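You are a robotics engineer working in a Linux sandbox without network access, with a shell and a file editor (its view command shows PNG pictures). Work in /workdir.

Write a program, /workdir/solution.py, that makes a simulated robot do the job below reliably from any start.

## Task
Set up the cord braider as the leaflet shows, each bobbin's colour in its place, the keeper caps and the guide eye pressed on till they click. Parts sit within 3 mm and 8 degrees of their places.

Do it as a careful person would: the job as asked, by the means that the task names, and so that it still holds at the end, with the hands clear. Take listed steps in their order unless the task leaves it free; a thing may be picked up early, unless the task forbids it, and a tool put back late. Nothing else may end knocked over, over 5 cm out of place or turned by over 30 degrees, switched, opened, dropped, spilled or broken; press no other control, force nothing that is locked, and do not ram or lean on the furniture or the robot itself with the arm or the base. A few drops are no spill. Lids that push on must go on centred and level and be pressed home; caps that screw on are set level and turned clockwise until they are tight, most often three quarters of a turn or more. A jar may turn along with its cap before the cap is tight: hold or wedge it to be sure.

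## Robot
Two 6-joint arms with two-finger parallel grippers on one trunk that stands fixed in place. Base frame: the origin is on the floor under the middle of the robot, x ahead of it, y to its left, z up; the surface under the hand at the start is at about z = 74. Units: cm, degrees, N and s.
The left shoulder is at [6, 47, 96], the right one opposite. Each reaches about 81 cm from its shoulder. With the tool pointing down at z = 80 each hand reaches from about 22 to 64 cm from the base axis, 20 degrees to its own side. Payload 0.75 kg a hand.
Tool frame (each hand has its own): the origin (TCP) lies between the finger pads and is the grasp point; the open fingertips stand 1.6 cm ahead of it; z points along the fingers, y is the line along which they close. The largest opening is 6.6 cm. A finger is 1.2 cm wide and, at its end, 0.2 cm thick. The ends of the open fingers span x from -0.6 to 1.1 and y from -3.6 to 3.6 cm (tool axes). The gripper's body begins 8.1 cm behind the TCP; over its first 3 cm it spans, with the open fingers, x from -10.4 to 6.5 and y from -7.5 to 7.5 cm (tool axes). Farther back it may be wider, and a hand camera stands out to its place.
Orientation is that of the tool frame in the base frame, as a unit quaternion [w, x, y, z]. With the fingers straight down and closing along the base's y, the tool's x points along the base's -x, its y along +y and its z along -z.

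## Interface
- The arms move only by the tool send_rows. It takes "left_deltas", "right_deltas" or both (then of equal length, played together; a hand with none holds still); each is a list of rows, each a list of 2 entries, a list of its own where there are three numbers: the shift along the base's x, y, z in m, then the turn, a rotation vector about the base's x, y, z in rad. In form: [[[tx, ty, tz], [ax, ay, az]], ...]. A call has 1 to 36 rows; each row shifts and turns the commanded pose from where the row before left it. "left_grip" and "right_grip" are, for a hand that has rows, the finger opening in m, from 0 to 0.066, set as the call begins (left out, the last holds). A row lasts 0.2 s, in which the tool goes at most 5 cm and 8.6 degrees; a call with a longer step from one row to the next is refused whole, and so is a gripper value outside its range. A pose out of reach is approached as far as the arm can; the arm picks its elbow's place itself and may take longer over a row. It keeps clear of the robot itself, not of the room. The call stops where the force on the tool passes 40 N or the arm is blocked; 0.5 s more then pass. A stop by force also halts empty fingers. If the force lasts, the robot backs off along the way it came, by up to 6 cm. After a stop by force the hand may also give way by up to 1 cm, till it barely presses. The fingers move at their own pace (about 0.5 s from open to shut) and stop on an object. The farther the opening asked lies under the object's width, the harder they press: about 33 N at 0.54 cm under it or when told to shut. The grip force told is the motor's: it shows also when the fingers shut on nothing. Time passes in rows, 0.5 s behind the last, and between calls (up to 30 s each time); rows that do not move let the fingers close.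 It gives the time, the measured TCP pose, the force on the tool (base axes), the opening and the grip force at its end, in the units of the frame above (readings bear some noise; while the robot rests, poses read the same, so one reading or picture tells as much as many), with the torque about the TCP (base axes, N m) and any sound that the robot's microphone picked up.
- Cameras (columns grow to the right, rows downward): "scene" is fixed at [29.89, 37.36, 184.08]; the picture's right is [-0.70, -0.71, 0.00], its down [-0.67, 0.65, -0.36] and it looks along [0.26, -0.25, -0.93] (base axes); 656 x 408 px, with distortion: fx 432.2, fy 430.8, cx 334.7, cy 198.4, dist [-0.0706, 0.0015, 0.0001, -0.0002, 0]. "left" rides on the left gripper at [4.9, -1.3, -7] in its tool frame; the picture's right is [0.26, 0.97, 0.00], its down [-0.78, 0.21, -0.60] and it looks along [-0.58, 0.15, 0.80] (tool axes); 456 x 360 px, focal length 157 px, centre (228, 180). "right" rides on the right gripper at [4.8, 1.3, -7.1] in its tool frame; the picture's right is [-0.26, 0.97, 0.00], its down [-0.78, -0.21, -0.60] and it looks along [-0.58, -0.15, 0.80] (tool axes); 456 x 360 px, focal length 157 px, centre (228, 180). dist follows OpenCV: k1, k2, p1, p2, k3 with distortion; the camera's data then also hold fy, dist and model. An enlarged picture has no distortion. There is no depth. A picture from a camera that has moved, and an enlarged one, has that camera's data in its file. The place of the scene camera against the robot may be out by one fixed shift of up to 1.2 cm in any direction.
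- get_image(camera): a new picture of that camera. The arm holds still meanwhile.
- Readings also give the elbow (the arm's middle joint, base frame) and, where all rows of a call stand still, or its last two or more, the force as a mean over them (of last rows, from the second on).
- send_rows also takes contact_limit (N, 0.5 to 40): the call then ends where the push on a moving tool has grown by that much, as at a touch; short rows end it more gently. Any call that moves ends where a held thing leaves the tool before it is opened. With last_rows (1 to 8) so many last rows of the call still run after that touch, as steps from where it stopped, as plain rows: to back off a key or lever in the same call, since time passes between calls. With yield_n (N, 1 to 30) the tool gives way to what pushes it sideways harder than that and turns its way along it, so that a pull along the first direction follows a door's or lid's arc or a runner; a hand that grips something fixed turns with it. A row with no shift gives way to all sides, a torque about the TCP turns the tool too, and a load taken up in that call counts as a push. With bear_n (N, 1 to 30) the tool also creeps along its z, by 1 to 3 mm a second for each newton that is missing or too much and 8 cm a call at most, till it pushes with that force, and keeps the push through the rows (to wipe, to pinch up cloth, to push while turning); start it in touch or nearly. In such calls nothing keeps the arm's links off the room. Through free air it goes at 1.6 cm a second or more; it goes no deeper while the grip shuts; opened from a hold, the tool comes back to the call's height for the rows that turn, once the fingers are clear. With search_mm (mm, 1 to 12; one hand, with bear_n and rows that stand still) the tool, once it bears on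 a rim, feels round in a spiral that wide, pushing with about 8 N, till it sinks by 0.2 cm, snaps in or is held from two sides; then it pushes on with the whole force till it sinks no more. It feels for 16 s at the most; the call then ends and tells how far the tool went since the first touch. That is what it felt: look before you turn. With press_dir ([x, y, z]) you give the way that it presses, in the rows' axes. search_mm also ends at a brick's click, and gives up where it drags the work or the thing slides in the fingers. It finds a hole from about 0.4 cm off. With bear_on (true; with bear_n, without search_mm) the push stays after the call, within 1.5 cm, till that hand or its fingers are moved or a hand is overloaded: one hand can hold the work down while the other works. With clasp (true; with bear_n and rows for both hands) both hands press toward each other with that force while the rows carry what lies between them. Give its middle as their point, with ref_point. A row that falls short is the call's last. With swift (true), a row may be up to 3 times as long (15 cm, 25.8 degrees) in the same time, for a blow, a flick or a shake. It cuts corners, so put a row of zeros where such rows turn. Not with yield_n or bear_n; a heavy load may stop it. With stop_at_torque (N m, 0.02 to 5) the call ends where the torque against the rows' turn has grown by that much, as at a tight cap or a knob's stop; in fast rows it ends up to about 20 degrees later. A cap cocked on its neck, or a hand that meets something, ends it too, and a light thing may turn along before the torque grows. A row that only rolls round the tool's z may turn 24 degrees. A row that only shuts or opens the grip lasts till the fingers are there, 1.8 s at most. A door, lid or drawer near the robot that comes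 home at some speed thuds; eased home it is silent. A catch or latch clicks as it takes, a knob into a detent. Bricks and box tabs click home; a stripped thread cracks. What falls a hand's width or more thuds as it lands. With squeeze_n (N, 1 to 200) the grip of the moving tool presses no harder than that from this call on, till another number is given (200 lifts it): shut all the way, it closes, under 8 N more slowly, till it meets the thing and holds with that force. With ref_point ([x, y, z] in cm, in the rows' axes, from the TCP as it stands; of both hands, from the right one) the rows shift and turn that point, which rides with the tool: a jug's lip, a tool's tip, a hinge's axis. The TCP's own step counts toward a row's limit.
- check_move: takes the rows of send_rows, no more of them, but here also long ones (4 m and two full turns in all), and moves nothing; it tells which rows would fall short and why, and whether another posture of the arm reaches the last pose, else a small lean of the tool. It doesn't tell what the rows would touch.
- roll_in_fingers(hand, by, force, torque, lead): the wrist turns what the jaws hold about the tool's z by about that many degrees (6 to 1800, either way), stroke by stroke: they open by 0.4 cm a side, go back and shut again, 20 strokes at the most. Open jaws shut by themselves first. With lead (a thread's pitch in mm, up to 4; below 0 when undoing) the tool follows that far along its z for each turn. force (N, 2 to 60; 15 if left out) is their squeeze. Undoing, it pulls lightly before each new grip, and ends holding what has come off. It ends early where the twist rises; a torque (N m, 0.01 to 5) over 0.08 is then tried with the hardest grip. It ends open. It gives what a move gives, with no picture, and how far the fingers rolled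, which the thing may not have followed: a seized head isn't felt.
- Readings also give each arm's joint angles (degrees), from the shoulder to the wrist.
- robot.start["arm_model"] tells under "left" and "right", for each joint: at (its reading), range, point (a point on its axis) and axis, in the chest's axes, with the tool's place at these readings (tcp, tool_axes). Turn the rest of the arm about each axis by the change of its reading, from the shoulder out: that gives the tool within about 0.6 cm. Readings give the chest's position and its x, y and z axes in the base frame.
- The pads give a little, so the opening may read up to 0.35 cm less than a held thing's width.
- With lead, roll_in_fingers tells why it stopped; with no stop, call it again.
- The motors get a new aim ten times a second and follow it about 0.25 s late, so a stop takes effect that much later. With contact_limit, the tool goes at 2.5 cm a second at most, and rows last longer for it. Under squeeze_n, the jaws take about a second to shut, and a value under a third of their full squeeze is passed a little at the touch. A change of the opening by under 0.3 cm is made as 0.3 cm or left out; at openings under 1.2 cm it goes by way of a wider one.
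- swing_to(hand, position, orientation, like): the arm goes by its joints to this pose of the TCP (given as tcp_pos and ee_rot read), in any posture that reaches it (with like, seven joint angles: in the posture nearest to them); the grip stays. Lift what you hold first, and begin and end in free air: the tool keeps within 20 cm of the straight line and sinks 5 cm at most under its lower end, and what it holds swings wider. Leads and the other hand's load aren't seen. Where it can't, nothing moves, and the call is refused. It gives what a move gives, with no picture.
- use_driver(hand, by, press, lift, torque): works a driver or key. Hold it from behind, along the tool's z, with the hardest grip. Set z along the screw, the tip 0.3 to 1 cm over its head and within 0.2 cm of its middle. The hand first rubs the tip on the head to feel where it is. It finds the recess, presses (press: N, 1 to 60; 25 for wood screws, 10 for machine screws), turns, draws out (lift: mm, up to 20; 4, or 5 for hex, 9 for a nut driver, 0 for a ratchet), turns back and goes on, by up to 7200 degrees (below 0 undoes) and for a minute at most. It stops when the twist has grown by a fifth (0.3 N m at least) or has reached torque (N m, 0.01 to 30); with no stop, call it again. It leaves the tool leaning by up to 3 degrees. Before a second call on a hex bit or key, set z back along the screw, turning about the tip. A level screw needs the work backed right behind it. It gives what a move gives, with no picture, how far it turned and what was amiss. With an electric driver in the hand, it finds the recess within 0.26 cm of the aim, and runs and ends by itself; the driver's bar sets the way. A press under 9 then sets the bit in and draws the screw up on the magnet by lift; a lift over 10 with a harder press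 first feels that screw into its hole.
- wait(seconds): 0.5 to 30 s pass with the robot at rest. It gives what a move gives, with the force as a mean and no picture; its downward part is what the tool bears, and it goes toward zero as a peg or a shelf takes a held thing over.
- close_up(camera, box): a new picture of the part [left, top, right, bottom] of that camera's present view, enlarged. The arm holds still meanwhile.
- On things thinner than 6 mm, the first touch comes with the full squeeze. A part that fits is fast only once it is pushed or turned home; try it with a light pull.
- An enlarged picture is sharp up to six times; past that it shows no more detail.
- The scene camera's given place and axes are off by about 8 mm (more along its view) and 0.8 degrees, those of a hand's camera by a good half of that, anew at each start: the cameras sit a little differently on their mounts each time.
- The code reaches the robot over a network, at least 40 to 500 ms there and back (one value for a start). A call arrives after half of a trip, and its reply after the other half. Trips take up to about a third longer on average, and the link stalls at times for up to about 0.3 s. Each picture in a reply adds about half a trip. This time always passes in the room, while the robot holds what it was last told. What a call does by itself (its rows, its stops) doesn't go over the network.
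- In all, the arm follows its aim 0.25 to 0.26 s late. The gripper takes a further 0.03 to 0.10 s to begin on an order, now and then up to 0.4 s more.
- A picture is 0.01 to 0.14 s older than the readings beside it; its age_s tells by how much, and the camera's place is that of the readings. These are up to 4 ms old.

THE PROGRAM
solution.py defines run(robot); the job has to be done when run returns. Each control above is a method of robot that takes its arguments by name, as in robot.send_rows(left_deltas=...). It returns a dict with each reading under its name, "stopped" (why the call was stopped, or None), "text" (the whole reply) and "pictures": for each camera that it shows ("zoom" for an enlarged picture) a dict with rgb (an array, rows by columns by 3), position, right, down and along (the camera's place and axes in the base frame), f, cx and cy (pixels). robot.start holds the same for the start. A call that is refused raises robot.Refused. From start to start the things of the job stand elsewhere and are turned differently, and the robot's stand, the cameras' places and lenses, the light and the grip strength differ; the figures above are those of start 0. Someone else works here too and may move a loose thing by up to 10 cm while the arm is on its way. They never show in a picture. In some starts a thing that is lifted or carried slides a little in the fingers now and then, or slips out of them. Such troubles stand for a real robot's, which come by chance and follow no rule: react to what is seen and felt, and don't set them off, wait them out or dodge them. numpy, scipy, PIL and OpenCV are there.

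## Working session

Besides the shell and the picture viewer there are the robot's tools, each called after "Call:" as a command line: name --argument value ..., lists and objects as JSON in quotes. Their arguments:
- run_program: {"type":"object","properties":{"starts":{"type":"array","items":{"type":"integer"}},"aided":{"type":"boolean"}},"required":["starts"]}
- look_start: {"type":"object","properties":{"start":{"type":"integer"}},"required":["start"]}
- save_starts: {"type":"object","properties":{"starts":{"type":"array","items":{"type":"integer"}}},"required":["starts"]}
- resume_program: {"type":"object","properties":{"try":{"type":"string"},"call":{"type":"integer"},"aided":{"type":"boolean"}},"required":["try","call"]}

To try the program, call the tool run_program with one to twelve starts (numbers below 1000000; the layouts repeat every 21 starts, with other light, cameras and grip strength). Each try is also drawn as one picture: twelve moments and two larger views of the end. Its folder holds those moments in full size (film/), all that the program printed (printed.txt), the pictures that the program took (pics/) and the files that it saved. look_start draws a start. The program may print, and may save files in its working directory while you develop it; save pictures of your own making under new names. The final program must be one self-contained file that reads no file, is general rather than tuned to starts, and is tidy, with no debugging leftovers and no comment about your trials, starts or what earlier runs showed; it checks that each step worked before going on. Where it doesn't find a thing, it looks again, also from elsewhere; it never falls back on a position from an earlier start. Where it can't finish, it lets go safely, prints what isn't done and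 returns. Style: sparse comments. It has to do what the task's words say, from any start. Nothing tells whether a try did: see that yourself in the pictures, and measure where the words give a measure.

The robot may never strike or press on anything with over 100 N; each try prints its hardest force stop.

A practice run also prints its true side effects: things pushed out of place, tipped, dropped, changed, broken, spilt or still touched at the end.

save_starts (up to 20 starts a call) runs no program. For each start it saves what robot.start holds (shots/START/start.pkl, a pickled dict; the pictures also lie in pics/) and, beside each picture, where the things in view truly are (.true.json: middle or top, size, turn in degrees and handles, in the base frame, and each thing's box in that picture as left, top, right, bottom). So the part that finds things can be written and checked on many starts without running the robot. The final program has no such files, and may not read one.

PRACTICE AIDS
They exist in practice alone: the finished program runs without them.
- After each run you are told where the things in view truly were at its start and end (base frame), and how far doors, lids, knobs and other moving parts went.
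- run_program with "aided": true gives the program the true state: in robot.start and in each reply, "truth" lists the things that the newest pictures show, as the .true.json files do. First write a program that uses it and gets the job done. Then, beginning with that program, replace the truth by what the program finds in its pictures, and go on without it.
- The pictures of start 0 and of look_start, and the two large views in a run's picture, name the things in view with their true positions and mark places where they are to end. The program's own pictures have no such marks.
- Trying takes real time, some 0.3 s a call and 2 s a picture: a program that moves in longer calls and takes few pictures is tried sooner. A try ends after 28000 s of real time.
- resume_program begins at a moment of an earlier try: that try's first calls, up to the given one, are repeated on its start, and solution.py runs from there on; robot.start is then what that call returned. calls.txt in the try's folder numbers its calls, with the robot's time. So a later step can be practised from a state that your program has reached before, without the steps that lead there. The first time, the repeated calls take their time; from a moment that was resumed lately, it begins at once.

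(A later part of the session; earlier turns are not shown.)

```bash
cd /workdir && cat src/g_find.py src/f_arm.py
```

```text
# ---------------------------------------------------------------- finding things

TABLE_TOP = (19, 82, -70, 70)


def level_grid(x0, x1, y0, y1, z, step):
    x, y = np.meshgrid(np.arange(x0, x1, step), np.arange(y0, y1, step), indexing="ij")
    return np.stack([x, y, np.full_like(x, z)], -1)


def placed(things):
    return [(t.shape, t.T) for t in things]


def occluders(view, thing, things):
    line = np.linspace(view.T[:3, 3], thing.T[:3, 3], 60)
    size = norm(thing.box() - thing.T[:3, 3]).max()
    return placed(t for t in things if t is not thing and t.distance(line).min() < size + 1)


def likeness(view, thing, things):
    """The shares of the thing's visible spots that have its own tints and the table's, and the visible share."""
    seen = view.tints(view.project(thing.spots()[None]))[0]
    weights = thing.kind.weights * view.shows(thing.spots(), occluders(view, thing, things)) * (seen > 0)
    total = max(weights.sum(), 1e-6)
    return weights @ (seen & thing.kind.paints > 0) / total, weights @ (seen == BROWN) / total, total


def overflow(view, thing, things):
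    """The share of a rim round the thing's picture that has the thing's tints with nothing else to explain them."""
    width = int(0.3 * view.scale(thing.T)) + 1
    rim = view.cover(placed([thing]), 2 * width) > view.cover(placed([thing] + things), width)
    if not rim.any():
        return 0.0
    return np.mean(view.tints(np.argwhere(rim)[None, ::3, ::-1]) & np.bitwise_or.reduce(thing.kind.paints) > 0)


def seeds(view, tint, things, region, cell=0.2):
    """Yields the pixels at the hearts of patches of the tint that none of the things explains, the widest first."""
    u = view.project(level_grid(*region, TABLE, cell))
    mask = (view.tints(u) & tint > 0).astype(np.uint8)
    if tint & GREY:
        mask[sample(view.cover(placed(things[:1]), 4), u) > 0] = 0
    mask = cv2.morphologyEx(mask, cv2.MORPH_CLOSE, cv2.getStructuringElement(cv2.MORPH_ELLIPSE, (7, 7)))
    rank = np.pad(1 - 0.4 * sample(view.cover(placed(things[:1]), 4), u[4:-4, 4:-4]).astype(np.float32), 4)
    for _ in range(12):
        mask[sample(view.cover(placed(things[1:]), 3), u) > 0] = 0
        width = cv2.distanceTransform(mask, cv2.DIST_L2, 5) * cell
        width *= (width > 0.55) * (width < (8 if tint == WOOD else 3.6)) * (width >= cv2.dilate(width, np.ones((7, 7))))
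        heart = np.unravel_index(np.argmax(width * rank), mask.shape)
        if width[heart] * rank[heart] == 0:
            return
        cv2.circle(rank, (int(heart[1]), int(heart[0])), int((1.5 * width[heart] + 1) / cell), 0, -1)
        yield u[heart]


def supports(view, u, things):
    """The heights of the table and of the flat tops on which something that shows at pixel u may lie."""
    levels = {TABLE}
    for thing in things:
        for centre, half, _ in [] if thing.loose else thing.shape.bodies:
            top = apply(thing.T, centre + half[2] * EZ)[2]
            if half[:2].min() > 2 and abs(thing.distance(view.on_level(u, top + 0.9) - 0.9 * EZ)) < 0.3:
                levels.add(top)
    return levels


def candidates(view, kind, tint, u, rest):
    """For each heading, how well the kind's tints can agree with the picture near pixel u, and in which pose."""
    yaws = [0] if kind.turned and abs(rest[2, 2]) > 0.99 else np.arange(0, 2 * np.pi, min(1.2 / kind.size, 0.3))
    for T in [turn(yaw * EZ) @ rest for yaw in yaws]:
        spots = apply(T, kind.spots)
        anchors = spots[kind.paints & tint > 0]
        anchors = np.vstack([anchors[::2], (anchors[1::2] + anchors.mean(0)) / 2, anchors.mean(0)])
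        shifts = view.on_level(u, anchors[:, 2:]) - anchors
        seen = view.tints(view.project(spots + shifts[:, None]))
        score = np.where(seen & kind.paints, 1, 0.35 * (seen != BROWN)) @ kind.weights
        yield score.max(), pose(shifts[score.argmax()]) @ T


def evidence(view, thing, fit, things):
    """How strongly the view speaks for the thing at the fitted pose; above 1 it is believed."""
    thing.T = fit.T
    own, _, visible = likeness(view, thing, things)
    spill = overflow(view, thing, things)
    apart = min(t.distance(thing.spots()).min() for t in things) > -0.35 or thing.sunk
    LOGS.append((thing.kind.name, fit.T, fit.share, fit.count, own, visible, apart, spill))  #D
    plausible = apart and visible > 0.5 and own > 0.5 and spill < 0.3
    return (fit.share - 0.5) * np.sqrt(fit.count) * (own - spill) * (1.25 if thing.upright() else 1) if plausible else 0


def identify(view, kind, tint, u, things, leaning):
    """The evidence for a thing of the kind round pixel u, and the pose in which it best explains what shows."""
    levels = supports(view, u, things) if kind.loose else [TABLE]
    groups = [sorted(candidates(view, kind, tint, u, raised(rest, level)), key=lambda c: -c[0])[:14]
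              for rest in (kind.leanings() if leaning else kind.rests) for level in levels]
    groups = sorted(groups, key=lambda group: -group[0][0])[:20]
    least, found = max(0.5, groups[0][0][0] - 0.2), [(0, None)]
    sigma = spread([1, 1, 0.3, 10, 10, 10] if leaning else [1, 1, 0.1, 1, 1, 8])
    for guesses in filter(None, ([T for score, T in group if score > least] for group in groups)):
        thing = part(kind, guesses[0])
        reach = int((1.2 + 0.05 * kind.size) * view.scale(thing.T))
        near = view.crop(np.vstack([part(kind, T).box() for T in guesses]), 2 * reach + 12)
        fit = locate(kind.shape, guesses, near, sigma, reach, occluders(view, thing, things), min(len(guesses) + 1, 4))
        found.append((evidence(near, thing, fit, things) * (0.7 if leaning else 1), fit.T))
    return max(found, key=lambda f: f[0])


def missing(things):
    return [kind for kind, count in COUNTS.items() if sum(t.kind is kind for t in things) < count]


def find_missing(view, things, places=(), strays=(), region=TABLE_TOP):
    """Adds what the view shows of the missing things, at the given places or in the region. things[0] is the base.

    Finds that stand out from their background are taken first. The kinds among the strays may lie at any tilt.
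    """
    for place in places:
        if place.kind in missing(things):
            thing, reach = copy.copy(place), int(0.4 * view.scale(place.T)) + 3
            near = view.crop(place.box(), 2 * reach + 12)
            sigma = spread([0.2, 0.2, 0.4, 1, 1, 1])
            fit = locate(place.shape, place.T, near, sigma, reach, occluders(view, place, things))
            if fit.share > 0.65 and evidence(near, thing, fit, things) > 1.5:
                things.append(copy.copy(place))
    for (kind, tint, pieces), most in itertools.product(SOUGHT, (0.12, 1)):
        rest = [t for t in things if len(pieces) == 1 or t.kind not in pieces]
        hearts = seeds(view, tint, rest, region)
        while next(iter(pieces)) in missing(things) and (u := next(hearts, None)) is not None:
            ways = [identify(view, kind, tint, u, rest, leaning) for leaning in {False, kind in strays}]
            worth, T = max(ways, key=lambda way: way[0])
            if worth > 0.9 and overflow(view, part(kind, T), []) <= most:
                found = [part(piece, T, sunk) for piece, sunk in pieces.items()]
                if len(found) == 1 or likeness(view, found[0], rest)[0] > 0.4:
                    rest += found
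                    things[:] = rest


def find_leaflet(view, base):
    """The leaflet, by the line on which the large white sheet behind the base meets the table."""
    cells = level_grid(base[0, 3] + 11, 92, -60, 70, TABLE, 0.4)
    white = (view.tints(view.project(cells)) & (WHITE | GREY) > 0).astype(np.uint8)
    count, labels, stats, _ = cv2.connectedComponentsWithStats(cv2.morphologyEx(white, cv2.MORPH_OPEN, np.ones((3, 3))))
    if count < 2:
        return []
    sheet = labels == 1 + stats[1:, cv2.CC_STAT_AREA].argmax()
    front = cells[sheet.argmax(0), np.arange(sheet.shape[1])][sheet.any(0)]
    lines = [(turn(a * DEG * EZ), front @ rot(a * DEG * EZ)) for a in np.arange(-20, 21, 0.5)]
    strips = ((T, X[np.abs(X[:, 0] - x) < 0.5]) for T, X in lines for x in X[::8, 0])
    T, edge = max(strips, key=lambda strip: len(strip[1]))
    return [Thing(LEAFLET, T @ pose((edge.min(0) + edge.max(0)) / 2, rot(25 * DEG * EY)))] if len(edge) > 50 else []


def base_patch(view):
    """The point of the table at which the base's green and grey show most."""
    X = level_grid(20, 80, -50, 50, TABLE + 2, 1.0)
    seen = view.tints(view.project(X))
    green, grey = (cv2.GaussianBlur(np.float32(seen & tint > 0), (0, 0), 7) for tint in (GREEN, GREY | DARK))
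    return X.reshape(-1, 3)[np.argmax(green * (grey + 0.05))]


def base_guesses(view, patch, step=0.25):
    """The poses of the base, near the patch, at which its four dark rings show best."""
    X = level_grid(*(patch[:2, None] + [-26, 26]).ravel(), DECK, step)
    u = view.project(X)
    tone = sample(view.tone.mean(-1), u)
    dark = np.clip(cv2.GaussianBlur(tone, (0, 0), 2.5) - tone, 0, 0.12) * (sample(view.cover([], 0), u) == 0)
    r = norm(np.mgrid[-16:17, -16:17].T) * step
    ring = np.exp(-((r - 3.15) / 0.25) ** 2) - 0.5 * np.exp(-((r - 3.15) / 0.5) ** 2)
    rings = cv2.filter2D(dark, -1, ring.astype(np.float32))
    yaws = np.arange(-45, 45, 3) * DEG
    spokes = np.round([[rot((a + k * np.pi / 2) * EZ)[:2, 0] * 4.4 / step for k in range(4)] for a in yaws]).astype(int)
    scores = np.array([sum(np.roll(rings, tuple(s), (0, 1)) for s in four) for four in spokes])
    for _ in range(4):
        k, i, j = np.unravel_index(scores.argmax(), scores.shape)
        scores[:, norm(X - X[i, j]) < 2] = -np.inf
        yield pose(X[i, j], rot(yaws[k] * EZ))

# ---------------------------------------------------------------- arm control

DEAD_BAND = np.array([0.32, 0.85, -0.5, 0.18, 0.15, 0.35]) * DEG
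JOINT_LOW = np.array([-120, -60, 25, -150, 14, -165]) * DEG
JOINT_HIGH = np.array([120, 68.5, 158, 150, 118, 165]) * DEG
SHOULDER_STOP = 69.7 * DEG
# Calibration state: shoulder shift, joint offsets, camera mount, and joint errors that fade with travel.
SHOULDER, ZERO, MOUNT, LOCAL = slice(0, 3), slice(3, 9), slice(9, 15), slice(15, 21)
LOCAL_SPREAD = np.array([0.12, 0.2, 0.25, 0.3, 0.4, 0.3]) * DEG
ZERO_SPREAD = np.array([1.5, 2, 2.5, 3, 3.5, 3]) * DEG
CALIBRATION_SPREAD = np.r_[[0.9] * 3, ZERO_SPREAD, [0.7] * 3, [0.4 * DEG] * 3, LOCAL_SPREAD]
FIT_FLOOR = np.diag(np.r_[[0.015] * 3, [0.05 * DEG] * 3] ** 2)


class Trouble(Exception):
    """A step did not go as planned."""


class Lost(Trouble):
    """The held part left the fingers."""


class Link:
    """The robot's controls. Any reply can tell of a part that clicks home or pops off, so all are listened to."""

    def __init__(self, robot):
        self.robot, self.start, self.clicked = robot, robot.start, False

    def call(self, control, **arguments):
        try:
            reply = getattr(self.robot, control)(**arguments)
        except self.robot.Refused as refusal:
            raise Trouble("refused: %s" % refusal)
        for sound in re.findall("snap|click|pop", " ".join(re.findall("heard.*", reply["text"]))):
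            self.clicked = sound != "pop"
        heard(reply)  #D
        return reply

    def picture(self, camera, box=None):
        if box is None:
            return self.call("get_image", camera=camera)["pictures"][camera]
        return self.call("close_up", camera=camera, box=np.round(box).astype(int).tolist())["pictures"]["zoom"]

    def view(self, camera, lens, points=None, margin=0.0):
        """A picture through the lens, enlarged on the points if there are any."""
        if points is None:
            return View(self.picture(camera), lens.T, lens.blockers)
        u = np.clip(lens.project(points), 0, lens.size)
        pad = margin * lens.f[0] / max(lens.local(points)[:, 2].min(), 3)
        half = lens.size / 2 * np.clip(((np.ptp(u, axis=0) + 2 * pad) / lens.size).max(), 1 / 6, 1)
        middle = np.clip((u.min(0) + u.max(0)) / 2, half, lens.size - half)
        view = View(self.picture(camera, np.r_[middle - half, middle + half]), lens.T, lens.blockers)
        view.table = lens.table
        return view

    def mosaic(self, camera, lens, points):
        """One large picture, pieced together from a plain one and enlarged ones of the points."""
        spots, size = lens.project(points), 4 * (0.825 * lens.size).astype(int)
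        n = (np.stack(np.meshgrid(*(np.arange(2, s, 4) for s in size)), -1) - size / 2) / (3 * lens.f[0])
        rays = apply(lens.T, 100 * np.dstack([n, np.ones(n.shape[:2])]))

        def warped(box=None):
            view = View(self.picture(camera, box), lens.T)
            u = cv2.resize(view.project(rays).astype(np.float32), None, fx=4, fy=4)
            inside = view.inside(u, 1)
            return inside, sample(view.rgb, u)[inside]

        rgb = np.zeros((*size[::-1], 3), np.float32)
        inside, piece = warped()
        rgb[inside] = piece
        for cell in itertools.product(range(3), repeat=2):
            box = np.clip(np.array([np.subtract(cell, 0.03), np.add(cell, 1.03)]) / 3, 0, 1) * lens.size
            if np.all((spots > box[0]) & (spots < box[1]), axis=1).any():
                inside, piece = warped(box.ravel())
                plain = rgb[inside]
                gain = np.median((plain[::16] + 1) / (piece[::16] + 1), axis=0)
                rgb[inside] = gain * piece * plain.any(1, keepdims=True)
        return View(dict(rgb=rgb, f=3 * lens.f[0], cx=size[0] / 2, cy=size[1] / 2), lens.T, lens.blockers)


class Arm:
    """One arm. Joint angles are as read; poses are true ones, by a calibration learnt from its camera.

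    The joints rest at about self.aim when self.command is commanded; the difference is their sag.
    """

    def __init__(self, link, name):
        self.link, self.name = link, name
        self.side = 1 if name == "left" else -1
        model = link.start["arm_model"][name]
        self.shoulder = np.add(link.start["chest position"], model["point"][1])
        self.x, self.P = np.zeros(21), np.diag(CALIBRATION_SPREAD ** 2)
        self.q = None
        self.read(link.start)
        self.command, self.aim, self.lead = self.q, self.q, np.zeros(6)
        picture = link.start["pictures"][name]
        self.given_mount = inv(forward(self.shoulder, self.q)) @ camera_pose(picture)
        self.first_view = View(picture)
        self.held, self.hold, self.opening, self.calibrated = None, None, OPEN, False

    def read(self, reply):
        name, sense = self.name, -self.side
        self.posture = list(reply[name + "_joint angles"])
        q = np.radians(self.posture)[[0, 1, 3, 4, 5, 6]] * [sense, 1, 1, sense, 1, sense]
        w, *xyz = reply[name + "_ee_rot"]
        T, J = forward(self.shoulder, q), jacobian(q)
        weight = 1 / np.r_[[0.01] * 3, [0.001] * 3]
        miss = offset(pose(reply[name + "_tcp_pos"], Rotation.from_quat([*xyz, w]).as_matrix()), T)
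        A = J * weight[:, None]
        q = q + np.linalg.solve(A.T @ A + np.eye(6) / 0.0006 ** 2, A.T @ (miss * weight))
        if self.q is not None:
            fade = np.ones(21)
            fade[LOCAL] = np.exp(-norm(q - self.q) / 1.2 - 0.01)
            self.x *= fade
            self.P = self.P * np.outer(fade, fade) + np.diag((1 - fade ** 2) * CALIBRATION_SPREAD ** 2)
        self.q, self.gap = q, reply[name + "_finger_gap"]
        self.force = np.array(reply.get(name + "_mean force", reply[name + "_contact_force"]))

    def chain(self, q=None):
        return self.shoulder + self.x[SHOULDER], (self.q if q is None else q) + self.x[ZERO] + self.x[LOCAL]

    def tool(self, q=None):
        return forward(*self.chain(q))

    def limbs(self, q=None):
        """The upper arm, the forearm, the hand and what it holds."""
        T = self.tool(q)
        joints = [self.chain()[0], elbow(*self.chain(q)), T[:3, 3] - HAND * T[:3, 2]]
        limbs = [Thing(LIMB, pose(a, swing(EZ, b - a))) for a, b in zip(joints, joints[1:])] + [Thing(HAND_SHAPE, T)]
        return limbs + ([Thing(self.held.shape, T @ self.hold)] if self.held else [])

    def mount(self):
        return nudged(self.given_mount, self.x[MOUNT])

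    def joints(self, T):
        return inverse(self.shoulder + self.x[SHOULDER], T) - self.x[ZERO] - self.x[LOCAL]

    def reaches(self, T):
        q = self.joints(T)
        return np.all((q >= JOINT_LOW) & (q <= JOINT_HIGH), axis=-1)

    def sensitivity(self, point):
        """How the calibration moves a point that rides with the camera."""
        T, J = self.tool(), jacobian(self.chain()[1])
        H = np.zeros((6, 21))
        H[:3, SHOULDER] = np.eye(3)
        H[:, ZERO] = H[:, LOCAL] = lever(point - T[:3, 3]) @ J
        H[:, MOUNT] = lever(point - (T @ self.mount())[:3, 3]) @ np.kron(np.eye(2), T[:3, :3])
        return H

    def learn(self, H, fit, expected, floor=FIT_FLOOR):
        """Kalman update from a thing seen at fit.T that is known to be at expected; H moves its seen pose."""
        soften = np.linalg.inv(np.eye(6) + fit.info @ floor)
        info, drive = soften @ fit.info, soften @ (fit.info @ offset(expected, fit.T) - fit.pull)
        gain = self.P @ H.T @ np.linalg.inv(np.eye(6) + info @ H @ self.P @ H.T)
        self.x = self.x + gain @ drive
        self.P = self.P - gain @ info @ H @ self.P

    def anchor(self):
        """Gives the command as a whole pose, since rows only add to whatever was commanded before."""
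        T = forward(self.shoulder, self.command)
        quaternion = np.roll(Rotation.from_matrix(T[:3, :3]).as_quat(), 1)
        with contextlib.suppress(Trouble):
            self.read(self.link.call("swing_to", hand=self.name, position=T[:3, 3].tolist(),
                                     orientation=quaternion.tolist(), like=self.posture))
            self.aim, self.lead = self.q, np.zeros(6)

    def send(self, path, gap=None):
        """Runs one row for each set of joint angles in path."""
        for first in range(0, len(path), 36):
            aims = np.array([self.aim, *path[first:first + 36]])
            aims[1:, 1] = np.minimum(aims[1:, 1], SHOULDER_STOP - self.command[1] + self.aim[1])
            commands = aims + self.command - self.aim
            poses = forward(self.shoulder, commands)
            steps = [offset(b, a) for a, b in zip(poses, poses[1:])]
            call = {self.name + "_deltas": [[(d[:3] / 100).tolist(), d[3:].round(9).tolist()] for d in steps]}
            if gap is not None:
                call[self.name + "_grip"] = gap / 100
            reply = self.link.call("send_rows", **call)
            self.read(reply)
            self.command, self.aim = commands[-1], aims[-1]
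            if reply["stopped"] or "out of reach" in reply["text"]:
                self.command, self.aim, self.lead = self.q, self.q, np.zeros(6)
                if self.held and "left the tool" in str(reply["stopped"]):
                    raise Lost("the %s slipped out of the fingers" % self.held.kind.name)
                raise Trouble(reply["stopped"] or "the %s hand fell short" % self.name)

    def ramp(self, goal, speed=4.0, start=None):
        start = self.aim if start is None else start
        a, b = (forward(self.shoulder, q) for q in (start, goal))
        n = max(norm(offset(b, a)[:3]) / speed, np.abs(goal - start).max() / (1.6 * speed * DEG), 1)
        for n in range(int(np.ceil(n)), 400):
            path = [start + (goal - start) * k / n for k in range(n + 1)]
            poses = forward(self.shoulder, np.array(path))
            steps = np.array([offset(b, a) for a, b in zip(poses, poses[1:])])
            if norm(steps[:, :3]).max() < 1.15 * speed and norm(steps[:, 3:]).max() < 8 * DEG:
                break
        return path[1:]

    def line(self, T, speed=1.5, start=None):
        start = self.tool(self.aim if start is None else start)
        d = offset(T, start)
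        n = int(np.ceil(max(norm(d[:3]) / speed, norm(d[3:]) / (3 * DEG), 1)))
        path = [self.joints(nudged(start, d * k / n)) for k in range(1, n + 1)]
        if not np.isfinite(path).all() or np.abs(np.diff([self.aim, *path], axis=0)).max() > 25 * DEG:
            raise Trouble("no straight way for the %s hand" % self.name)
        return path

    def settle(self, path):
        """Runs the path, then works the joints' friction loose with a dying wiggle."""
        wiggle = [path[-1] + (-1) ** k * a * DEAD_BAND for k, a in enumerate(np.linspace(2.2, 0.3, 8))]
        self.send([*path, *wiggle, path[-1]])
        self.aim, self.lead = self.q, np.zeros(6)

    def go(self, T, within, wiggle=True):
        """Goes straight to T and corrects till the readings are about within that distance of it."""
        if wiggle:
            self.settle(self.line(T))
        for allowed in within + 0.001 * np.arange(16) ** 2:
            miss = offset(T, self.tool())
            note("    go", miss / SCALE)  #D
            if norm(miss[:3]) < allowed and norm(miss[3:]) < 0.8 * DEG + 0.1 * allowed:
                return
            if miss[2] < -0.3 and self.force[2] > 11:
                break
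            self.creep(T)
        raise Trouble("something holds the %s hand back" % self.name)

    def creep(self, T, learn=0.7):
        """Eases toward T, leading each joint by as much as it has been lagging."""
        miss, band = np.nan_to_num(self.joints(T) - self.q), np.abs(DEAD_BAND)
        way = np.clip(miss / (0.12 * DEG), -1, 1)
        lag = self.lead + learn * (self.aim - self.q - self.lead)
        self.lead = lag + way * np.maximum(0.7 * band - lag * np.sign(way), 0)
        self.follow(T)

    def follow(self, T, speed=0.5):
        path = self.line(T, speed, self.aim - self.lead)
        self.send([q + self.lead for q in path + path[-1:] * 2])

    def grip(self, gap):
        self.send([self.aim] * 3, gap)

    def lens(self, q=None):
        """The hand's camera at these joint angles, with the fingers and what they hold before it."""
        lens, back = copy.copy(self.first_view), inv(self.mount())
        lens.T = self.tool(q) @ self.mount()
        lens.blockers = [(fingers(round(self.gap, 1)), back)]
        if self.held:
            lens.blockers.append((self.held.shape, back @ self.hold))
        return lens

    def view(self, points=None, margin=0.0):
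        return self.link.view(self.name, self.lens(), points, margin)
```

```bash
cd /workdir && tail -95 runs/035_start225/calls.txt | cut -c1-150; cat ex/xcommon.py
```

```text
554 1513.1 s send_rows
555 1514.8 s send_rows
556 1523.1 s send_rows
557 1524.5 s send_rows
558 1525.0 s get_image
559 1525.7 s close_up
560 1529.6 s send_rows
561 1530.1 s close_up
562 1537.4 s send_rows
563 1538.5 s swing_to
564 1539.8 s swing_to
565 1540.3 s get_image
566 1541.0 s get_image
567 1542.0 s close_up
568 1543.0 s close_up
569 1543.9 s close_up
570 1544.8 s close_up
571 1545.7 s close_up
572 1546.6 s close_up
573 1547.6 s close_up
574 1563.9 s send_rows
575 1572.1 s send_rows
576 1573.5 s send_rows
577 1573.9 s get_image
578 1574.6 s close_up
579 1578.3 s send_rows
580 1578.7 s close_up
581 1586.0 s send_rows
582 1587.2 s swing_to
583 1588.3 s swing_to
584 1588.8 s get_image
585 1589.5 s get_image
586 1590.5 s close_up
587 1591.3 s close_up
588 1592.2 s close_up
589 1593.0 s close_up
590 1593.9 s close_up
591 1594.8 s close_up
592 1595.6 s close_up
593 1608.4 s send_rows
594 1616.6 s send_rows
595 1618.6 s send_rows
596 1619.1 s get_image
597 1619.8 s close_up
598 1627.7 s send_rows
599 1628.9 s swing_to
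600 1630.0 s swing_to
601 1630.5 s get_image
602 1631.2 s get_image
603 1632.2 s close_up
604 1633.0 s close_up
605 1633.9 s close_up
606 1634.8 s close_up
607 1635.6 s close_up
608 1636.5 s close_up
609 1637.4 s close_up
610 1651.3 s send_rows
611 1659.1 s send_rows
612 1659.6 s get_image
613 1660.4 s close_up
614 1666.9 s send_rows
615 1668.2 s swing_to
616 1669.3 s swing_to
617 1669.7 s get_image
618 1670.4 s get_image
619 1671.5 s close_up
620 1672.3 s close_up
621 1673.1 s close_up
622 1674.0 s close_up
623 1674.8 s close_up
624 1675.6 s close_up
625 1676.4 s close_up
626 1688.0 s send_rows
627 1695.8 s send_rows
628 1696.2 s get_image
629 1696.9 s close_up
630 1700.6 s send_rows
631 1701.0 s close_up
632 1707.5 s send_rows
633 1708.7 s swing_to
634 1709.9 s swing_to
635 1710.3 s get_image
636 1711.0 s get_image
637 1711.9 s close_up
638 1712.8 s close_up
639 1713.6 s close_up
640 1714.5 s close_up
641 1715.4 s close_up
642 1716.2 s close_up
643 1717.1 s close_up
644 1730.6 s send_rows
645 1738.4 s send_rows
646 1738.9 s get_image
647 1739.6 s close_up
648 1746.1 s send_rows


# ---------------------------------------------------------------- development hooks
import pickle, os, traceback
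np.set_printoptions(suppress=True, precision=2, linewidth=200)
DEBUG, RAW, LOGS, SHOWN, COUNT = [], [], [], [], [0]
Link.time = 0
def note(*a): print(*a, file=open("notes.txt", "a"))
def state(tag, arm, goal):
    d = offset(arm.tool(), goal)
    note("  ", tag, d[:3], "rot %.1f" % (norm(d[3:]) / DEG), "aim", offset(arm.tool(arm.aim), arm.tool())[:3], "F", arm.force, "gap", arm.gap)
def heard(reply):
    COUNT[0] += 1; Link.time = reply.get("time_s", Link.time)
    extra = [l for l in reply["text"].split("\n") if not l.startswith(("left_", "right_", "chest", "time")) and "allow a turn" not in l and "picture" not in l.lower() and "has an f" not in l and not l.startswith("stops so") and l.strip() != "taken" and l.strip()]
    if extra: note("  TEXT", str(extra)[:300], 'F', reply.get('left_contact_force'), reply.get('right_contact_force'), 'call', COUNT[0])
    if len(DEBUG) > len(RAW): dump()
def overlay(view, items):
    im = np.clip(view.rgb[..., ::-1], 0, 255).astype(np.uint8).copy()
    for k, (shape, T) in enumerate(items):
        for u in view.outline(shape, T)[1]: im[int(round(u[1])), int(round(u[0]))] = [(0, 255, 0), (255, 0, 255), (255, 255, 0)][k % 3]
    return im
def shown(view, things):
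    n = len(SHOWN); SHOWN.append(0)
    cv2.imwrite('look%d.jpg' % n, overlay(view, placed(things)), [1, 85]); cv2.imwrite('rawlook%d.jpg' % n, view.rgb[..., ::-1].astype(np.uint8), [1, 97])
    pickle.dump((view.f, view.T, things[0].T), open('rawlook%d.pkl' % n, 'wb'))
    note("LOOK", n, "missing", [k.name for k in missing(things)], "tipped", [(t.kind.name, t.T[:3, 3], round(t.T[2, 2], 2)) for t in things if t.loose and not t.upright()], "t", Link.time)
def dump():
    for i in range(len(RAW), len(DEBUG)):
        view, items = DEBUG[i]; DEBUG[i] = None
        RAW.append((cv2.imencode('.jpg', np.clip(view.rgb[..., ::-1], 0, 255).astype(np.uint8), [1, 96])[1], view.f, view.centre, view.T, [T for _, T in items]))
        im = overlay(view, items); cv2.putText(im, str(i), (3, 14), 0, 0.5, (0, 255, 255), 1); cv2.imwrite('dbg%03d.jpg' % i, im, [1, 93])
def _named():
    kinds = {k: v for k, v in globals().items() if isinstance(v, Kind)} | {'B' + k: v for k, v in BOBBINS.items()}
    return kinds | {'S' + k: v.shape for k, v in kinds.items()} | {k: v for k, v in globals().items() if isinstance(v, Shape) or (isinstance(v, type) and v.__module__ == __name__)}
def checkpoint(job):
    names = {id(v): k for k, v in _named().items()}; names[id(job.link.robot)] = 'robot'
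    class P(pickle.Pickler):
        def persistent_id(self, o): return names.get(id(o))
    for l in [a.first_view for a in job.arms] + [job.lens]: l.rgb = l.tone = None
    with open('ck%d.pkl' % COUNT[0], 'wb') as f: P(f).dump(job)
    note('CK', COUNT[0])
def load(path, robot=None):
    names = _named() | {'robot': robot}
    class U(pickle.Unpickler):
        def persistent_load(self, k): return names[k]
    return U(open(path, 'rb')).load()
_run = run
def run(robot):
    try:
        if os.path.exists('/workdir/ex/resume.txt'):
            tr, n = open('/workdir/ex/resume.txt').read().split(); COUNT[0] = int(n)
            job = load('/workdir/runs/%s/ck%s.pkl' % (tr, n), robot); stock, first = job.take_stock, [1]
            job.bound_for = []
            for a in job.arms:
                a.calibrated = True
                if not hasattr(a, 'command'): a.command = a.q; a.posture = robot.start[a.name + '_joint angles']; a.anchor()
            def once():
                del job.take_stock
            job.take_stock = once
            print(job.finish())
        elif os.path.exists('/workdir/ex/mode.py'): exec(open('/workdir/ex/mode.py').read(), globals()); dev_run(robot)
        else: _run(robot)
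    except Exception: note(traceback.format_exc()); raise
    finally:
        dump(); pickle.dump(RAW, open('raw.pkl', 'wb'))
```

```bash
cd /workdir && cat src/c_parts.py
```

```text
# ---------------------------------------------------------------- the kit and the hand

TABLE, DECK = 74.0, 78.6
HOLES = np.array([(4.4, 4.4), (4.4, -4.4), (-4.4, 4.4), (-4.4, -4.4)])
EYE_SEAT, OPEN = (0, 0, 12.9), 6.6


def base_shape():
    s = Shape(0.3).box((-8.2, -11, -1.8), (8.2, 11, 0))
    for at in ((4.4, 0), (-4.4, 0), (0, 4.4), (0, -4.4)):
        s.circle(2.97, 0, at, -1).circle(3.32, 0, at, 1).circle(0.435, 0.02, at, 1)
    for at in HOLES:
        s.circle(0.51, 0, at)
    for y in (9, -9):
        s.box((-1.09, y - 1.09, 0), (1.09, y + 1.09, 3.13)).circle(0.5, 3.13, (0, y))
    s.box((-0.49, -16.89, -0.5), (0.49, -15.91, 1.55))
    s.box((-8.8, -19.2, -4.6), (8.8, 11.2, -3.6), False).box((-7.6, -10.4, -3.4), (7.6, 10.4, -1.8), False)
    s.lathe([(2.3, -3.4), (2.3, -1.0)], (0, -16.4), False).lathe([(1.1, -1.0), (1.1, -0.5)], (0, -16.4), False)
    return s.box((-1.5, -15, -3.4), (1.5, -10, -2.0), False)


def carrier_shape():
    s = Shape(0.12).lathe([(0.3, 0), (0.45, 0.2), (0.45, 1.6)]).lathe([(1.7, 1.6), (1.7, 1.9)])
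    return s.lathe([(1.0, 1.9), (1.0, 3.2)]).lathe([(0.4, 3.2), (0.4, 9.2), (0.28, 9.5)])


def bobbin_shape():
    s = Shape(0.15).lathe([(1.9, 0), (1.9, 0.3)]).lathe([(1.76, 0.3), (1.76, 4.9)], edges=False)
    s.cones.append(((0, 0), 1.76, 0.3, 1.76, 4.9))
    s.lathe([(1.9, 4.9), (1.9, 5.2)])
    for r, z in itertools.product((1.67, 0.76), (0, 5.2)):
        s.circle(r, z)
    return s


def arch_shape():
    s = Shape(0.25).box((-10.2, -1.4, 12.5), (10.2, 1.4, 13.7)).circle(0.79, 13.7)
    for x in (9, -9):
        s.lathe([(0.35, 0), (0.5, 0.2), (0.5, 12.5)], (x, 0))
    return s


def crank_shape():
    s = Shape(0.12).box((-1.2, -1.2, 0), (1.2, 1.2, 2.0)).box((1.2, -0.65, 1.3), (5.6, 0.65, 2.0))
    s.loop([(0.55, 0.55, 2), (0.55, -0.55, 2), (-0.55, -0.55, 2), (-0.55, 0.55, 2)])
    knob = [(0.55, 2.0), (0.96, 2.93), (0.93, 4.8), (0.78, 5.0)]
    s.cones += [((4.85, 0), *p, *q) for p, q in zip(knob, knob[1:])]
    return s.lathe(knob, (4.85, 0), False).circle(0.85, 4.95, (4.85, 0))


def cap_shape():
    return Shape(0.08).lathe([(0.95, 0), (0.95, 1.17), (0.71, 1.49)]).circle(0.47, 0)


def eye_shape():
    s = Shape(0.08).lathe([(0.55, 0), (0.66, 0.2), (0.66, 0.8)]).lathe([(1.18, 0.8), (1.18, 1.68), (1.12, 1.8)])
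    return s.circle(0.485, 1.8)


BASE = base_shape()
STAND = Shape().box((-20, -70, TABLE), (17.6, 70, 83.4), False)
LEAFLET = Shape().box((-0.3, -21.5, 0), (0.5, 21.5, 30), False)
ARCH_BLOCK = (-11.2, -2.5, -0.6), (11.2, 2.5, 3.4)
CRANK_BLOCK = (-6.45, -2.8, -2), (9.05, 2.8, 0)

# Finger points are (x, distance outward from the pad, z) in the tool's axes.
FINGER_TIP = np.array([(0.8, 0, 1.6), (-0.12, 0, 1.6), (0.8, 0.29, 1.6), (-0.12, 0.29, 1.6), (-2.8, 0.78, -5.7),
                       (-2.7, 3.0, -5.7), (1.85, 2.5, -3.4), (1.8, 0.55, -3.6), (2.1, 0.8, -5.8)])
FINGER_ROOT = np.array([(1.8, 0.6, -3.6), (1.85, 2.5, -3.4), (2.2, 3.3, -4.1), (1.9, 4.6, -5.1), (2.2, 0.8, -5.8),
                        (2.1, 4.8, -5.9), (-2.8, 0.8, -5.7), (-2.8, 4.2, -5.7), (-2.8, 0.8, -8.2), (2.2, 0.8, -8.2),
                        (2.1, 4.2, -8.2), (-2.8, 4.2, -8.2)])
HAND_BLOCKS = [((-2.8, -7.3, -11.6), (1.6, 7.3, -8.1)), ((-10.4, -2.3, -14.5), (-2.8, 2.3, -9.6)),
               ((-3.6, -3.6, -23), (3.2, 3.6, -11.6))]
HAND_CAMERA = [(x, y, z) for x, z in ((1.6, -8.1), (4.3, -7.5), (5.6, -6.6), (6.6, -7.9), (5.3, -9), (1.6, -9.5))
               for y in (-2.2, 2.2)]


@functools.cache
def fingers(gap):
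    s = Shape(0.1)
    for side in (1, -1):
        def place(p):
            return (np.asarray(p, float) + [0, gap / 2, 0]) * [1, side, 1]
        s.solid(place(FINGER_TIP)).solid(place(FINGER_ROOT))
        s.line(place((0.8, 0, 1.6)), place((-0.12, 0, 1.6))).line(place((-0.18, 0.02, 1.43)), place((-2.2, 0.6, -4)))
        s.line(place((0.85, 0.39, 1.37)), place((1.75, 2.29, -3)))
    return s


def hand_shape():
    s = Shape().box((-2.8, -7.5, -8.1), (2.2, 7.5, -3), False).box((-2, -5.5, -3), (1.8, 5.5, 1.6), False)
    for lo, hi in HAND_BLOCKS + [(np.min(HAND_CAMERA, 0), np.max(HAND_CAMERA, 0))]:
        s.box(lo, hi, False)
    return s


HAND_SHAPE, LIMB = hand_shape(), Shape().lathe([(4.5, -3), (4.5, 33)], edges=False)
FINGER_POINTS = np.vstack([FINGER_TIP[:4], skin_points(FINGER_TIP, 0.9), skin_points(FINGER_ROOT, 1.5)])
BODY_POINTS = np.vstack([skin_points(HAND_CAMERA, 1.0)] + [skin_points(box_corners(*b), spacing)
                                                           for b, spacing in zip(HAND_BLOCKS, (1.6, 1.6, 3.0))])
HAND_POINTS = np.vstack([FINGER_POINTS, FINGER_POINTS * [1, -1, 1], BODY_POINTS])
JAW_SIDES = np.repeat([0.5, -0.5, 0], [len(FINGER_POINTS), len(FINGER_POINTS), len(BODY_POINTS)])

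# Tints: red over green, green over blue, and brightness, as logarithms relative to the table top.
BROWN, WOOD, RED, BLUE, GOLD, ORANGE, GREEN, WHITE, GREY, DARK = 1 << np.arange(10)
METAL = WHITE | GREY | DARK
TINTS = np.array([(BROWN, 0.02, 0, 0), (BROWN, 0.04, 0.02, -0.6), (WOOD, 0.04, 0.13, 0.25), (WOOD, 0.07, 0.17, -0.3),
                  (RED, 0.55, -0.16, 0), (RED, 1.3, -0.15, -0.3), (BLUE, -0.3, -0.75, 0.1), (BLUE, -0.5, -1, 0),
                  (GOLD, 0.07, 0.55, 0.4), (GOLD, 0.11, 1, -0.1), (ORANGE, 0.43, 0.5, 0.2), (ORANGE, 0.52, 0.9, -0.1),
                  (ORANGE, 0.3, 0.25, 0.4), (GREEN, -0.6, 0, -0.2), (WHITE, -0.17, -0.2, 0.8),
                  (GREY, -0.17, -0.21, 0.2), (DARK, -0.18, -0.24, -0.65)])
PAD = np.array([0.3, 0, 1.0])
ALL_ROUND, DOWNWARD, SIDEWAYS, ANY_WAY = range(0, 360, 10), range(-72, 73, 4), range(-100, 101, 4), range(-180, 180, 4)


class Kind:
    """A kind of thing: the tints of its solids, how it can lie, the turns that leave it alike, and its grips.

    A grip is (lowest point of the fingertips, width, opening, cost, azimuths, leans, cants of the jaws), in degrees.
    The carrying grips do not serve to fit the part.
    """

    def __init__(self, name, shape, paints, rests=((0, 0, 0),), turns=(0,), grips=(), carrying=()):
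        self.name, self.shape = name, shape
        self.turns, self.turned = np.array([turn(a * DEG * EZ) for a in turns]), len(turns) > 2
        self.points = np.vstack([skin_points(c, 1.0) for c in shape.corners])
        self.size = norm(np.ptp(self.points, axis=0))
        self.rests = [self.resting(turn(np.multiply(r, DEG))) for r in rests]
        areas = [ConvexHull(c).area for c in shape.corners]
        spots = [0.15 * c.mean(0) + 0.85 * skin_points(c, np.sqrt(area / 30)) for c, area in zip(shape.corners, areas)]
        counts = [len(s) for s in spots]
        self.spots, self.paints = np.vstack(spots), np.repeat(paints, counts)
        self.weights = np.repeat(np.divide(areas, counts), counts) / sum(areas)
        self.loose = bool(grips)
        if grips:
            rows = [(*point, width, opening, cost + (angles[2] / 14) ** 2, 33 * (some is carrying), *np.radians(angles))
                    for some in (grips, carrying) for point, width, opening, cost, *ranges in some
                    for angles in itertools.product(*ranges)]
            x, y, z, self.width, self.opening, self.cost, self.fitting_cost, azimuth, lean, cant = np.array(rows).T
            axes = Rotation.from_rotvec(np.outer(cant, EX)).as_matrix() @ hand_axes(azimuth, lean)
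            z = z + 0.6 * np.maximum(np.cos(lean), 0) + 0.7 * np.abs(np.sin(lean))
            self.grasps = pose(np.c_[x, y, z], axes) @ pose(-PAD)

    def resting(self, T):
        """The pose, turned like T, in which the thing just touches the level z = 0."""
        return pose(-(self.points @ T[2, :3]).min() * EZ, T)

    def leanings(self):
        """Poses about 28 degrees apart, in which the thing would need another one to lean on."""
        tilts = [(tilt, way) for tilt in np.arange(20, 170, 28) * DEG
                 for way in ([0] if self.turned else np.linspace(0, 2 * np.pi, int(13 * np.sin(tilt) + 1), False))]
        return [self.resting(turn(tilt * rot(way * EZ)[:, 1])) for tilt, way in tilts]


def tipped(*angles):
    return [(0, a, 0) for a in angles]


def round_grips(width, *rows):
    """The grips of a turned part, from rows of height, opening, cost and leans."""
    return [((0, 0, z), width, opening, cost, [0], leans, [0]) for z, opening, cost, leans in rows]


CARRIER = Kind("carrier", carrier_shape(), [METAL, DARK, DARK, METAL], tipped(0, 49, 100), ALL_ROUND,
               round_grips(0.8, (4.0, 5.4, 0, SIDEWAYS), (5.6, 5.4, 3, SIDEWAYS), (7.4, 5.4, 7, SIDEWAYS)))
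BOBBINS = {name: Kind(name + " bobbin", bobbin_shape(), [tint | WHITE, tint, tint | WHITE], tipped(0, 90), ALL_ROUND,
                      round_grips(3.8, (2.4, OPEN, 0, SIDEWAYS), (3.3, OPEN, 3, DOWNWARD), (4.1, OPEN, 6, DOWNWARD)))
           for name, tint in (("blue", BLUE), ("red", RED), ("gold", GOLD))}
CAP = Kind("keeper cap", cap_shape(), [ORANGE], tipped(0, 90, 180), ALL_ROUND,
           round_grips(1.9, (0.36, 4.6, 0, ANY_WAY), (0.36, 2.8, 3, ANY_WAY)))
EYE = Kind("guide eye", eye_shape(), [WHITE | GREY] * 2, tipped(0, 90, 180), ALL_ROUND,
           round_grips(2.36, (1.0, 5.0, 1, ANY_WAY), (1.0, 3.2, 4, ANY_WAY)),
           round_grips(2.36, (0.5, 5.0, 0, DOWNWARD), (0.5, 3.2, 3, DOWNWARD)))
# The arch's bar is taken flat by its sides, or else across its diagonal, where the squeeze does not twist it.
ARCH = Kind("guide arch", arch_shape(), [METAL] * 3, [(86, 0, 0), (180, 0, 0)], (0, 180),
            [((x, 0, z), 2.95, 6.0, 0.2 * x * x + cost, [0], DOWNWARD, cants) for x in range(-6, 7, 2)
             for z, cost, cants in ((11.7, 0, [0]), (12.0, 3, (-28, -23, 23, 28)))])
CRANK = Kind("crank", crank_shape(), [DARK | GREY, DARK | GREY, RED], [(0, 16, 0), (90, 0, 0), (-90, 0, 0)], (0,),
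             [((0, 0, 0.4), 2.45, 5.2, 0, (0, 180), SIDEWAYS, [0])],
             [((4.85, 0, 2.7), 1.9, 5.2, 3, ALL_ROUND, SIDEWAYS, [0])])
ARCH_HOLDER = Kind("arch holder", Shape().box(*ARCH_BLOCK), [WOOD])
CRANK_HOLDER = Kind("crank holder", Shape().box(*CRANK_BLOCK).box((-0.5, -0.5, 0), (0.5, 0.5, 1.6), False), [WOOD] * 2)
CARRIER_HOLDER = Kind("carrier holder", Shape().box((-6.6, -6.2, 0), (6.6, 6.2, 2.2)), [WOOD])
# What to look for, in this order: the kind, the tint to start from, and what it consists of (kind, how deep it sits).
SOUGHT = [(Kind("arch in its holder", arch_shape().box(*ARCH_BLOCK), [METAL] * 3 + [WOOD]), WOOD,
           {ARCH: 3.4, ARCH_HOLDER: 0}),
          (Kind("crank on its holder", crank_shape().box(*CRANK_BLOCK), [DARK | GREY, DARK | GREY, RED, WOOD]), WOOD,
           {CRANK: 1.6, CRANK_HOLDER: 0})]
SOUGHT += [(kind, tint, {kind: 0}) for kind, tint in (
    (CARRIER_HOLDER, WOOD), (ARCH_HOLDER, WOOD), (CRANK_HOLDER, WOOD), (BOBBINS["blue"], BLUE), (BOBBINS["gold"], GOLD),
    (BOBBINS["red"], RED), (CAP, ORANGE), (CRANK, RED), (ARCH, GREY | WHITE), (CARRIER, DARK), (EYE, WHITE))]
COUNTS = {kind: 1 for kind, _, _ in SOUGHT[2:]} | {CARRIER: 4, CAP: 4, BOBBINS["red"]: 2}


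class Thing:
    """Something on the table. sunk is how far it has to rise to come free."""

    def __init__(self, shape, T, kind=None, sunk=0.0):
        self.shape, self.T, self.kind, self.sunk = shape, T, kind, sunk
        self.loose = kind is not None and kind.loose

    def box(self):
        return apply(self.T, self.shape.bounds())

    def distance(self, X):
        return self.shape.distance(apply(inv(self.T), X))

    def spots(self):
        return apply(self.T, self.kind.spots)

    def upright(self):
        return self.T[2, 2] > 0.95

    def snaps(self):
        return self.kind in (CAP, EYE) and self.sunk > 0


def part(kind, T, sunk=0.0):
    return Thing(kind.shape, T, kind, sunk)
```

```bash
cd /workdir && sed -n 500,560p runs/035_start225/calls.txt | cut -c1-150 | paste - - - ; ls runs/035_start225/pics | tail -100 | grep png | tr '\n' ' '; ls runs/035_start225/film
```

```text
500 1369.6 s close_up	501 1373.0 s send_rows	502 1373.5 s close_up
503 1376.7 s send_rows	504 1378.5 s send_rows	505 1382.6 s send_rows
506 1383.1 s close_up	507 1389.8 s send_rows	508 1397.2 s send_rows
509 1397.6 s close_up	510 1398.5 s close_up	511 1399.3 s close_up
512 1400.1 s close_up	513 1403.6 s send_rows	514 1405.3 s send_rows
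515 1407.1 s send_rows	516 1408.8 s send_rows	517 1410.8 s send_rows
518 1413.4 s send_rows	519 1415.2 s send_rows	520 1417.0 s send_rows
521 1420.4 s send_rows	522 1420.8 s close_up	523 1421.6 s close_up
524 1439.9 s send_rows	525 1441.5 s send_rows	526 1449.3 s send_rows
527 1449.7 s get_image	528 1450.5 s close_up	529 1454.4 s send_rows
530 1454.9 s close_up	531 1458.4 s send_rows	532 1460.3 s send_rows
533 1460.8 s close_up	534 1464.2 s send_rows	535 1465.9 s send_rows
536 1467.7 s send_rows	537 1469.3 s send_rows	538 1471.0 s send_rows
539 1472.8 s send_rows	540 1476.0 s send_rows	541 1476.4 s close_up
542 1485.0 s send_rows	543 1485.6 s close_up	544 1491.0 s send_rows
545 1493.0 s send_rows	546 1494.7 s send_rows	547 1496.3 s send_rows
548 1498.0 s send_rows	549 1499.6 s send_rows	550 1501.3 s send_rows
551 1503.1 s send_rows	552 1506.3 s send_rows	553 1506.7 s close_up
554 1513.1 s send_rows	555 1514.8 s send_rows	556 1523.1 s send_rows
557 1524.5 s send_rows	558 1525.0 s get_image	559 1525.7 s close_up
560 1529.6 s send_rows		
617_zoom.png 618_zoom.png 622_scene.png 623_zoom.png 625_zoom.png 629_scene.png 630_scene.png 631_zoom.png 632_zoom.png 633_zoom.png 634_zoom.png 635_zoom.png 636_zoom.png 637_zoom.png 641_scene.png 642_zoom.png 646_scene.png 647_scene.png 648_zoom.png 649_zoom.png 650_zoom.png 651_zoom.png 652_zoom.png 653_zoom.png 654_zoom.png 657_scene.png 658_zoom.png 662_scene.png 663_scene.png 664_zoom.png 665_zoom.png 666_zoom.png 667_zoom.png 668_zoom.png 669_zoom.png 670_zoom.png 673_scene.png 674_zoom.png 676_zoom.png 680_scene.png 681_scene.png 682_zoom.png 683_zoom.png 684_zoom.png 685_zoom.png 686_zoom.png 687_zoom.png 688_zoom.png 691_scene.png 692_zoom.png 00_0s.png
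01_102s.png
02_261s.png
03_513s.png
04_845s.png
05_1038s.png
06_1343s.png
07_1541s.png
08_1630s.png
09_1670s.png
10_1710s.png
11_1746s.png
```

```bash
cd /workdir && ls runs/035_start225/pics | grep png | awk -F_ '$1>=555' | tr '\n' ' ' ; cat > /tmp/m.py <<'E'
import sys,cv2,numpy as np,glob
d=sys.argv[1]; ids=sys.argv[2].split(','); cols=int(sys.argv[3]) if len(sys.argv)>3 else 4
ims=[]
for i in ids:
    f=glob.glob(f'{d}/pics/{int(i):03d}_*.png')[0]; im=cv2.imread(f); im=cv2.resize(im,(400,316)); cv2.putText(im,f.split('/')[-1],(3,14),0,.5,(0,255,255),1); ims.append(im)
while len(ims)%cols: ims.append(ims[0]*0)
cv2.imwrite('/tmp/m.png',np.vstack([np.hstack(ims[i:i+cols]) for i in range(0,len(ims),cols)]))
E
```

```text
555_zoom.png 556_zoom.png 566_zoom.png 567_zoom.png 572_scene.png 573_zoom.png 575_zoom.png 578_zoom.png 586_zoom.png 588_zoom.png 598_zoom.png 603_scene.png 604_zoom.png 606_zoom.png 610_scene.png 611_scene.png 612_zoom.png 613_zoom.png 614_zoom.png 615_zoom.png 616_zoom.png 617_zoom.png 618_zoom.png 622_scene.png 623_zoom.png 625_zoom.png 629_scene.png 630_scene.png 631_zoom.png 632_zoom.png 633_zoom.png 634_zoom.png 635_zoom.png 636_zoom.png 637_zoom.png 641_scene.png 642_zoom.png 646_scene.png 647_scene.png 648_zoom.png 649_zoom.png 650_zoom.png 651_zoom.png 652_zoom.png 653_zoom.png 654_zoom.png 657_scene.png 658_zoom.png 662_scene.png 663_scene.png 664_zoom.png 665_zoom.png 666_zoom.png 667_zoom.png 668_zoom.png 669_zoom.png 670_zoom.png 673_scene.png 674_zoom.png 676_zoom.png 680_scene.png 681_scene.png 682_zoom.png 683_zoom.png 684_zoom.png 685_zoom.png 686_zoom.png 687_zoom.png 688_zoom.png 691_scene.png 692_zoom.png 
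```

```bash
cd /workdir && python /tmp/m.py runs/035_start225 575,578,586,588,598,604,606,623,625,642,658,674,676,692,603,610
```

```text
(no output)
```

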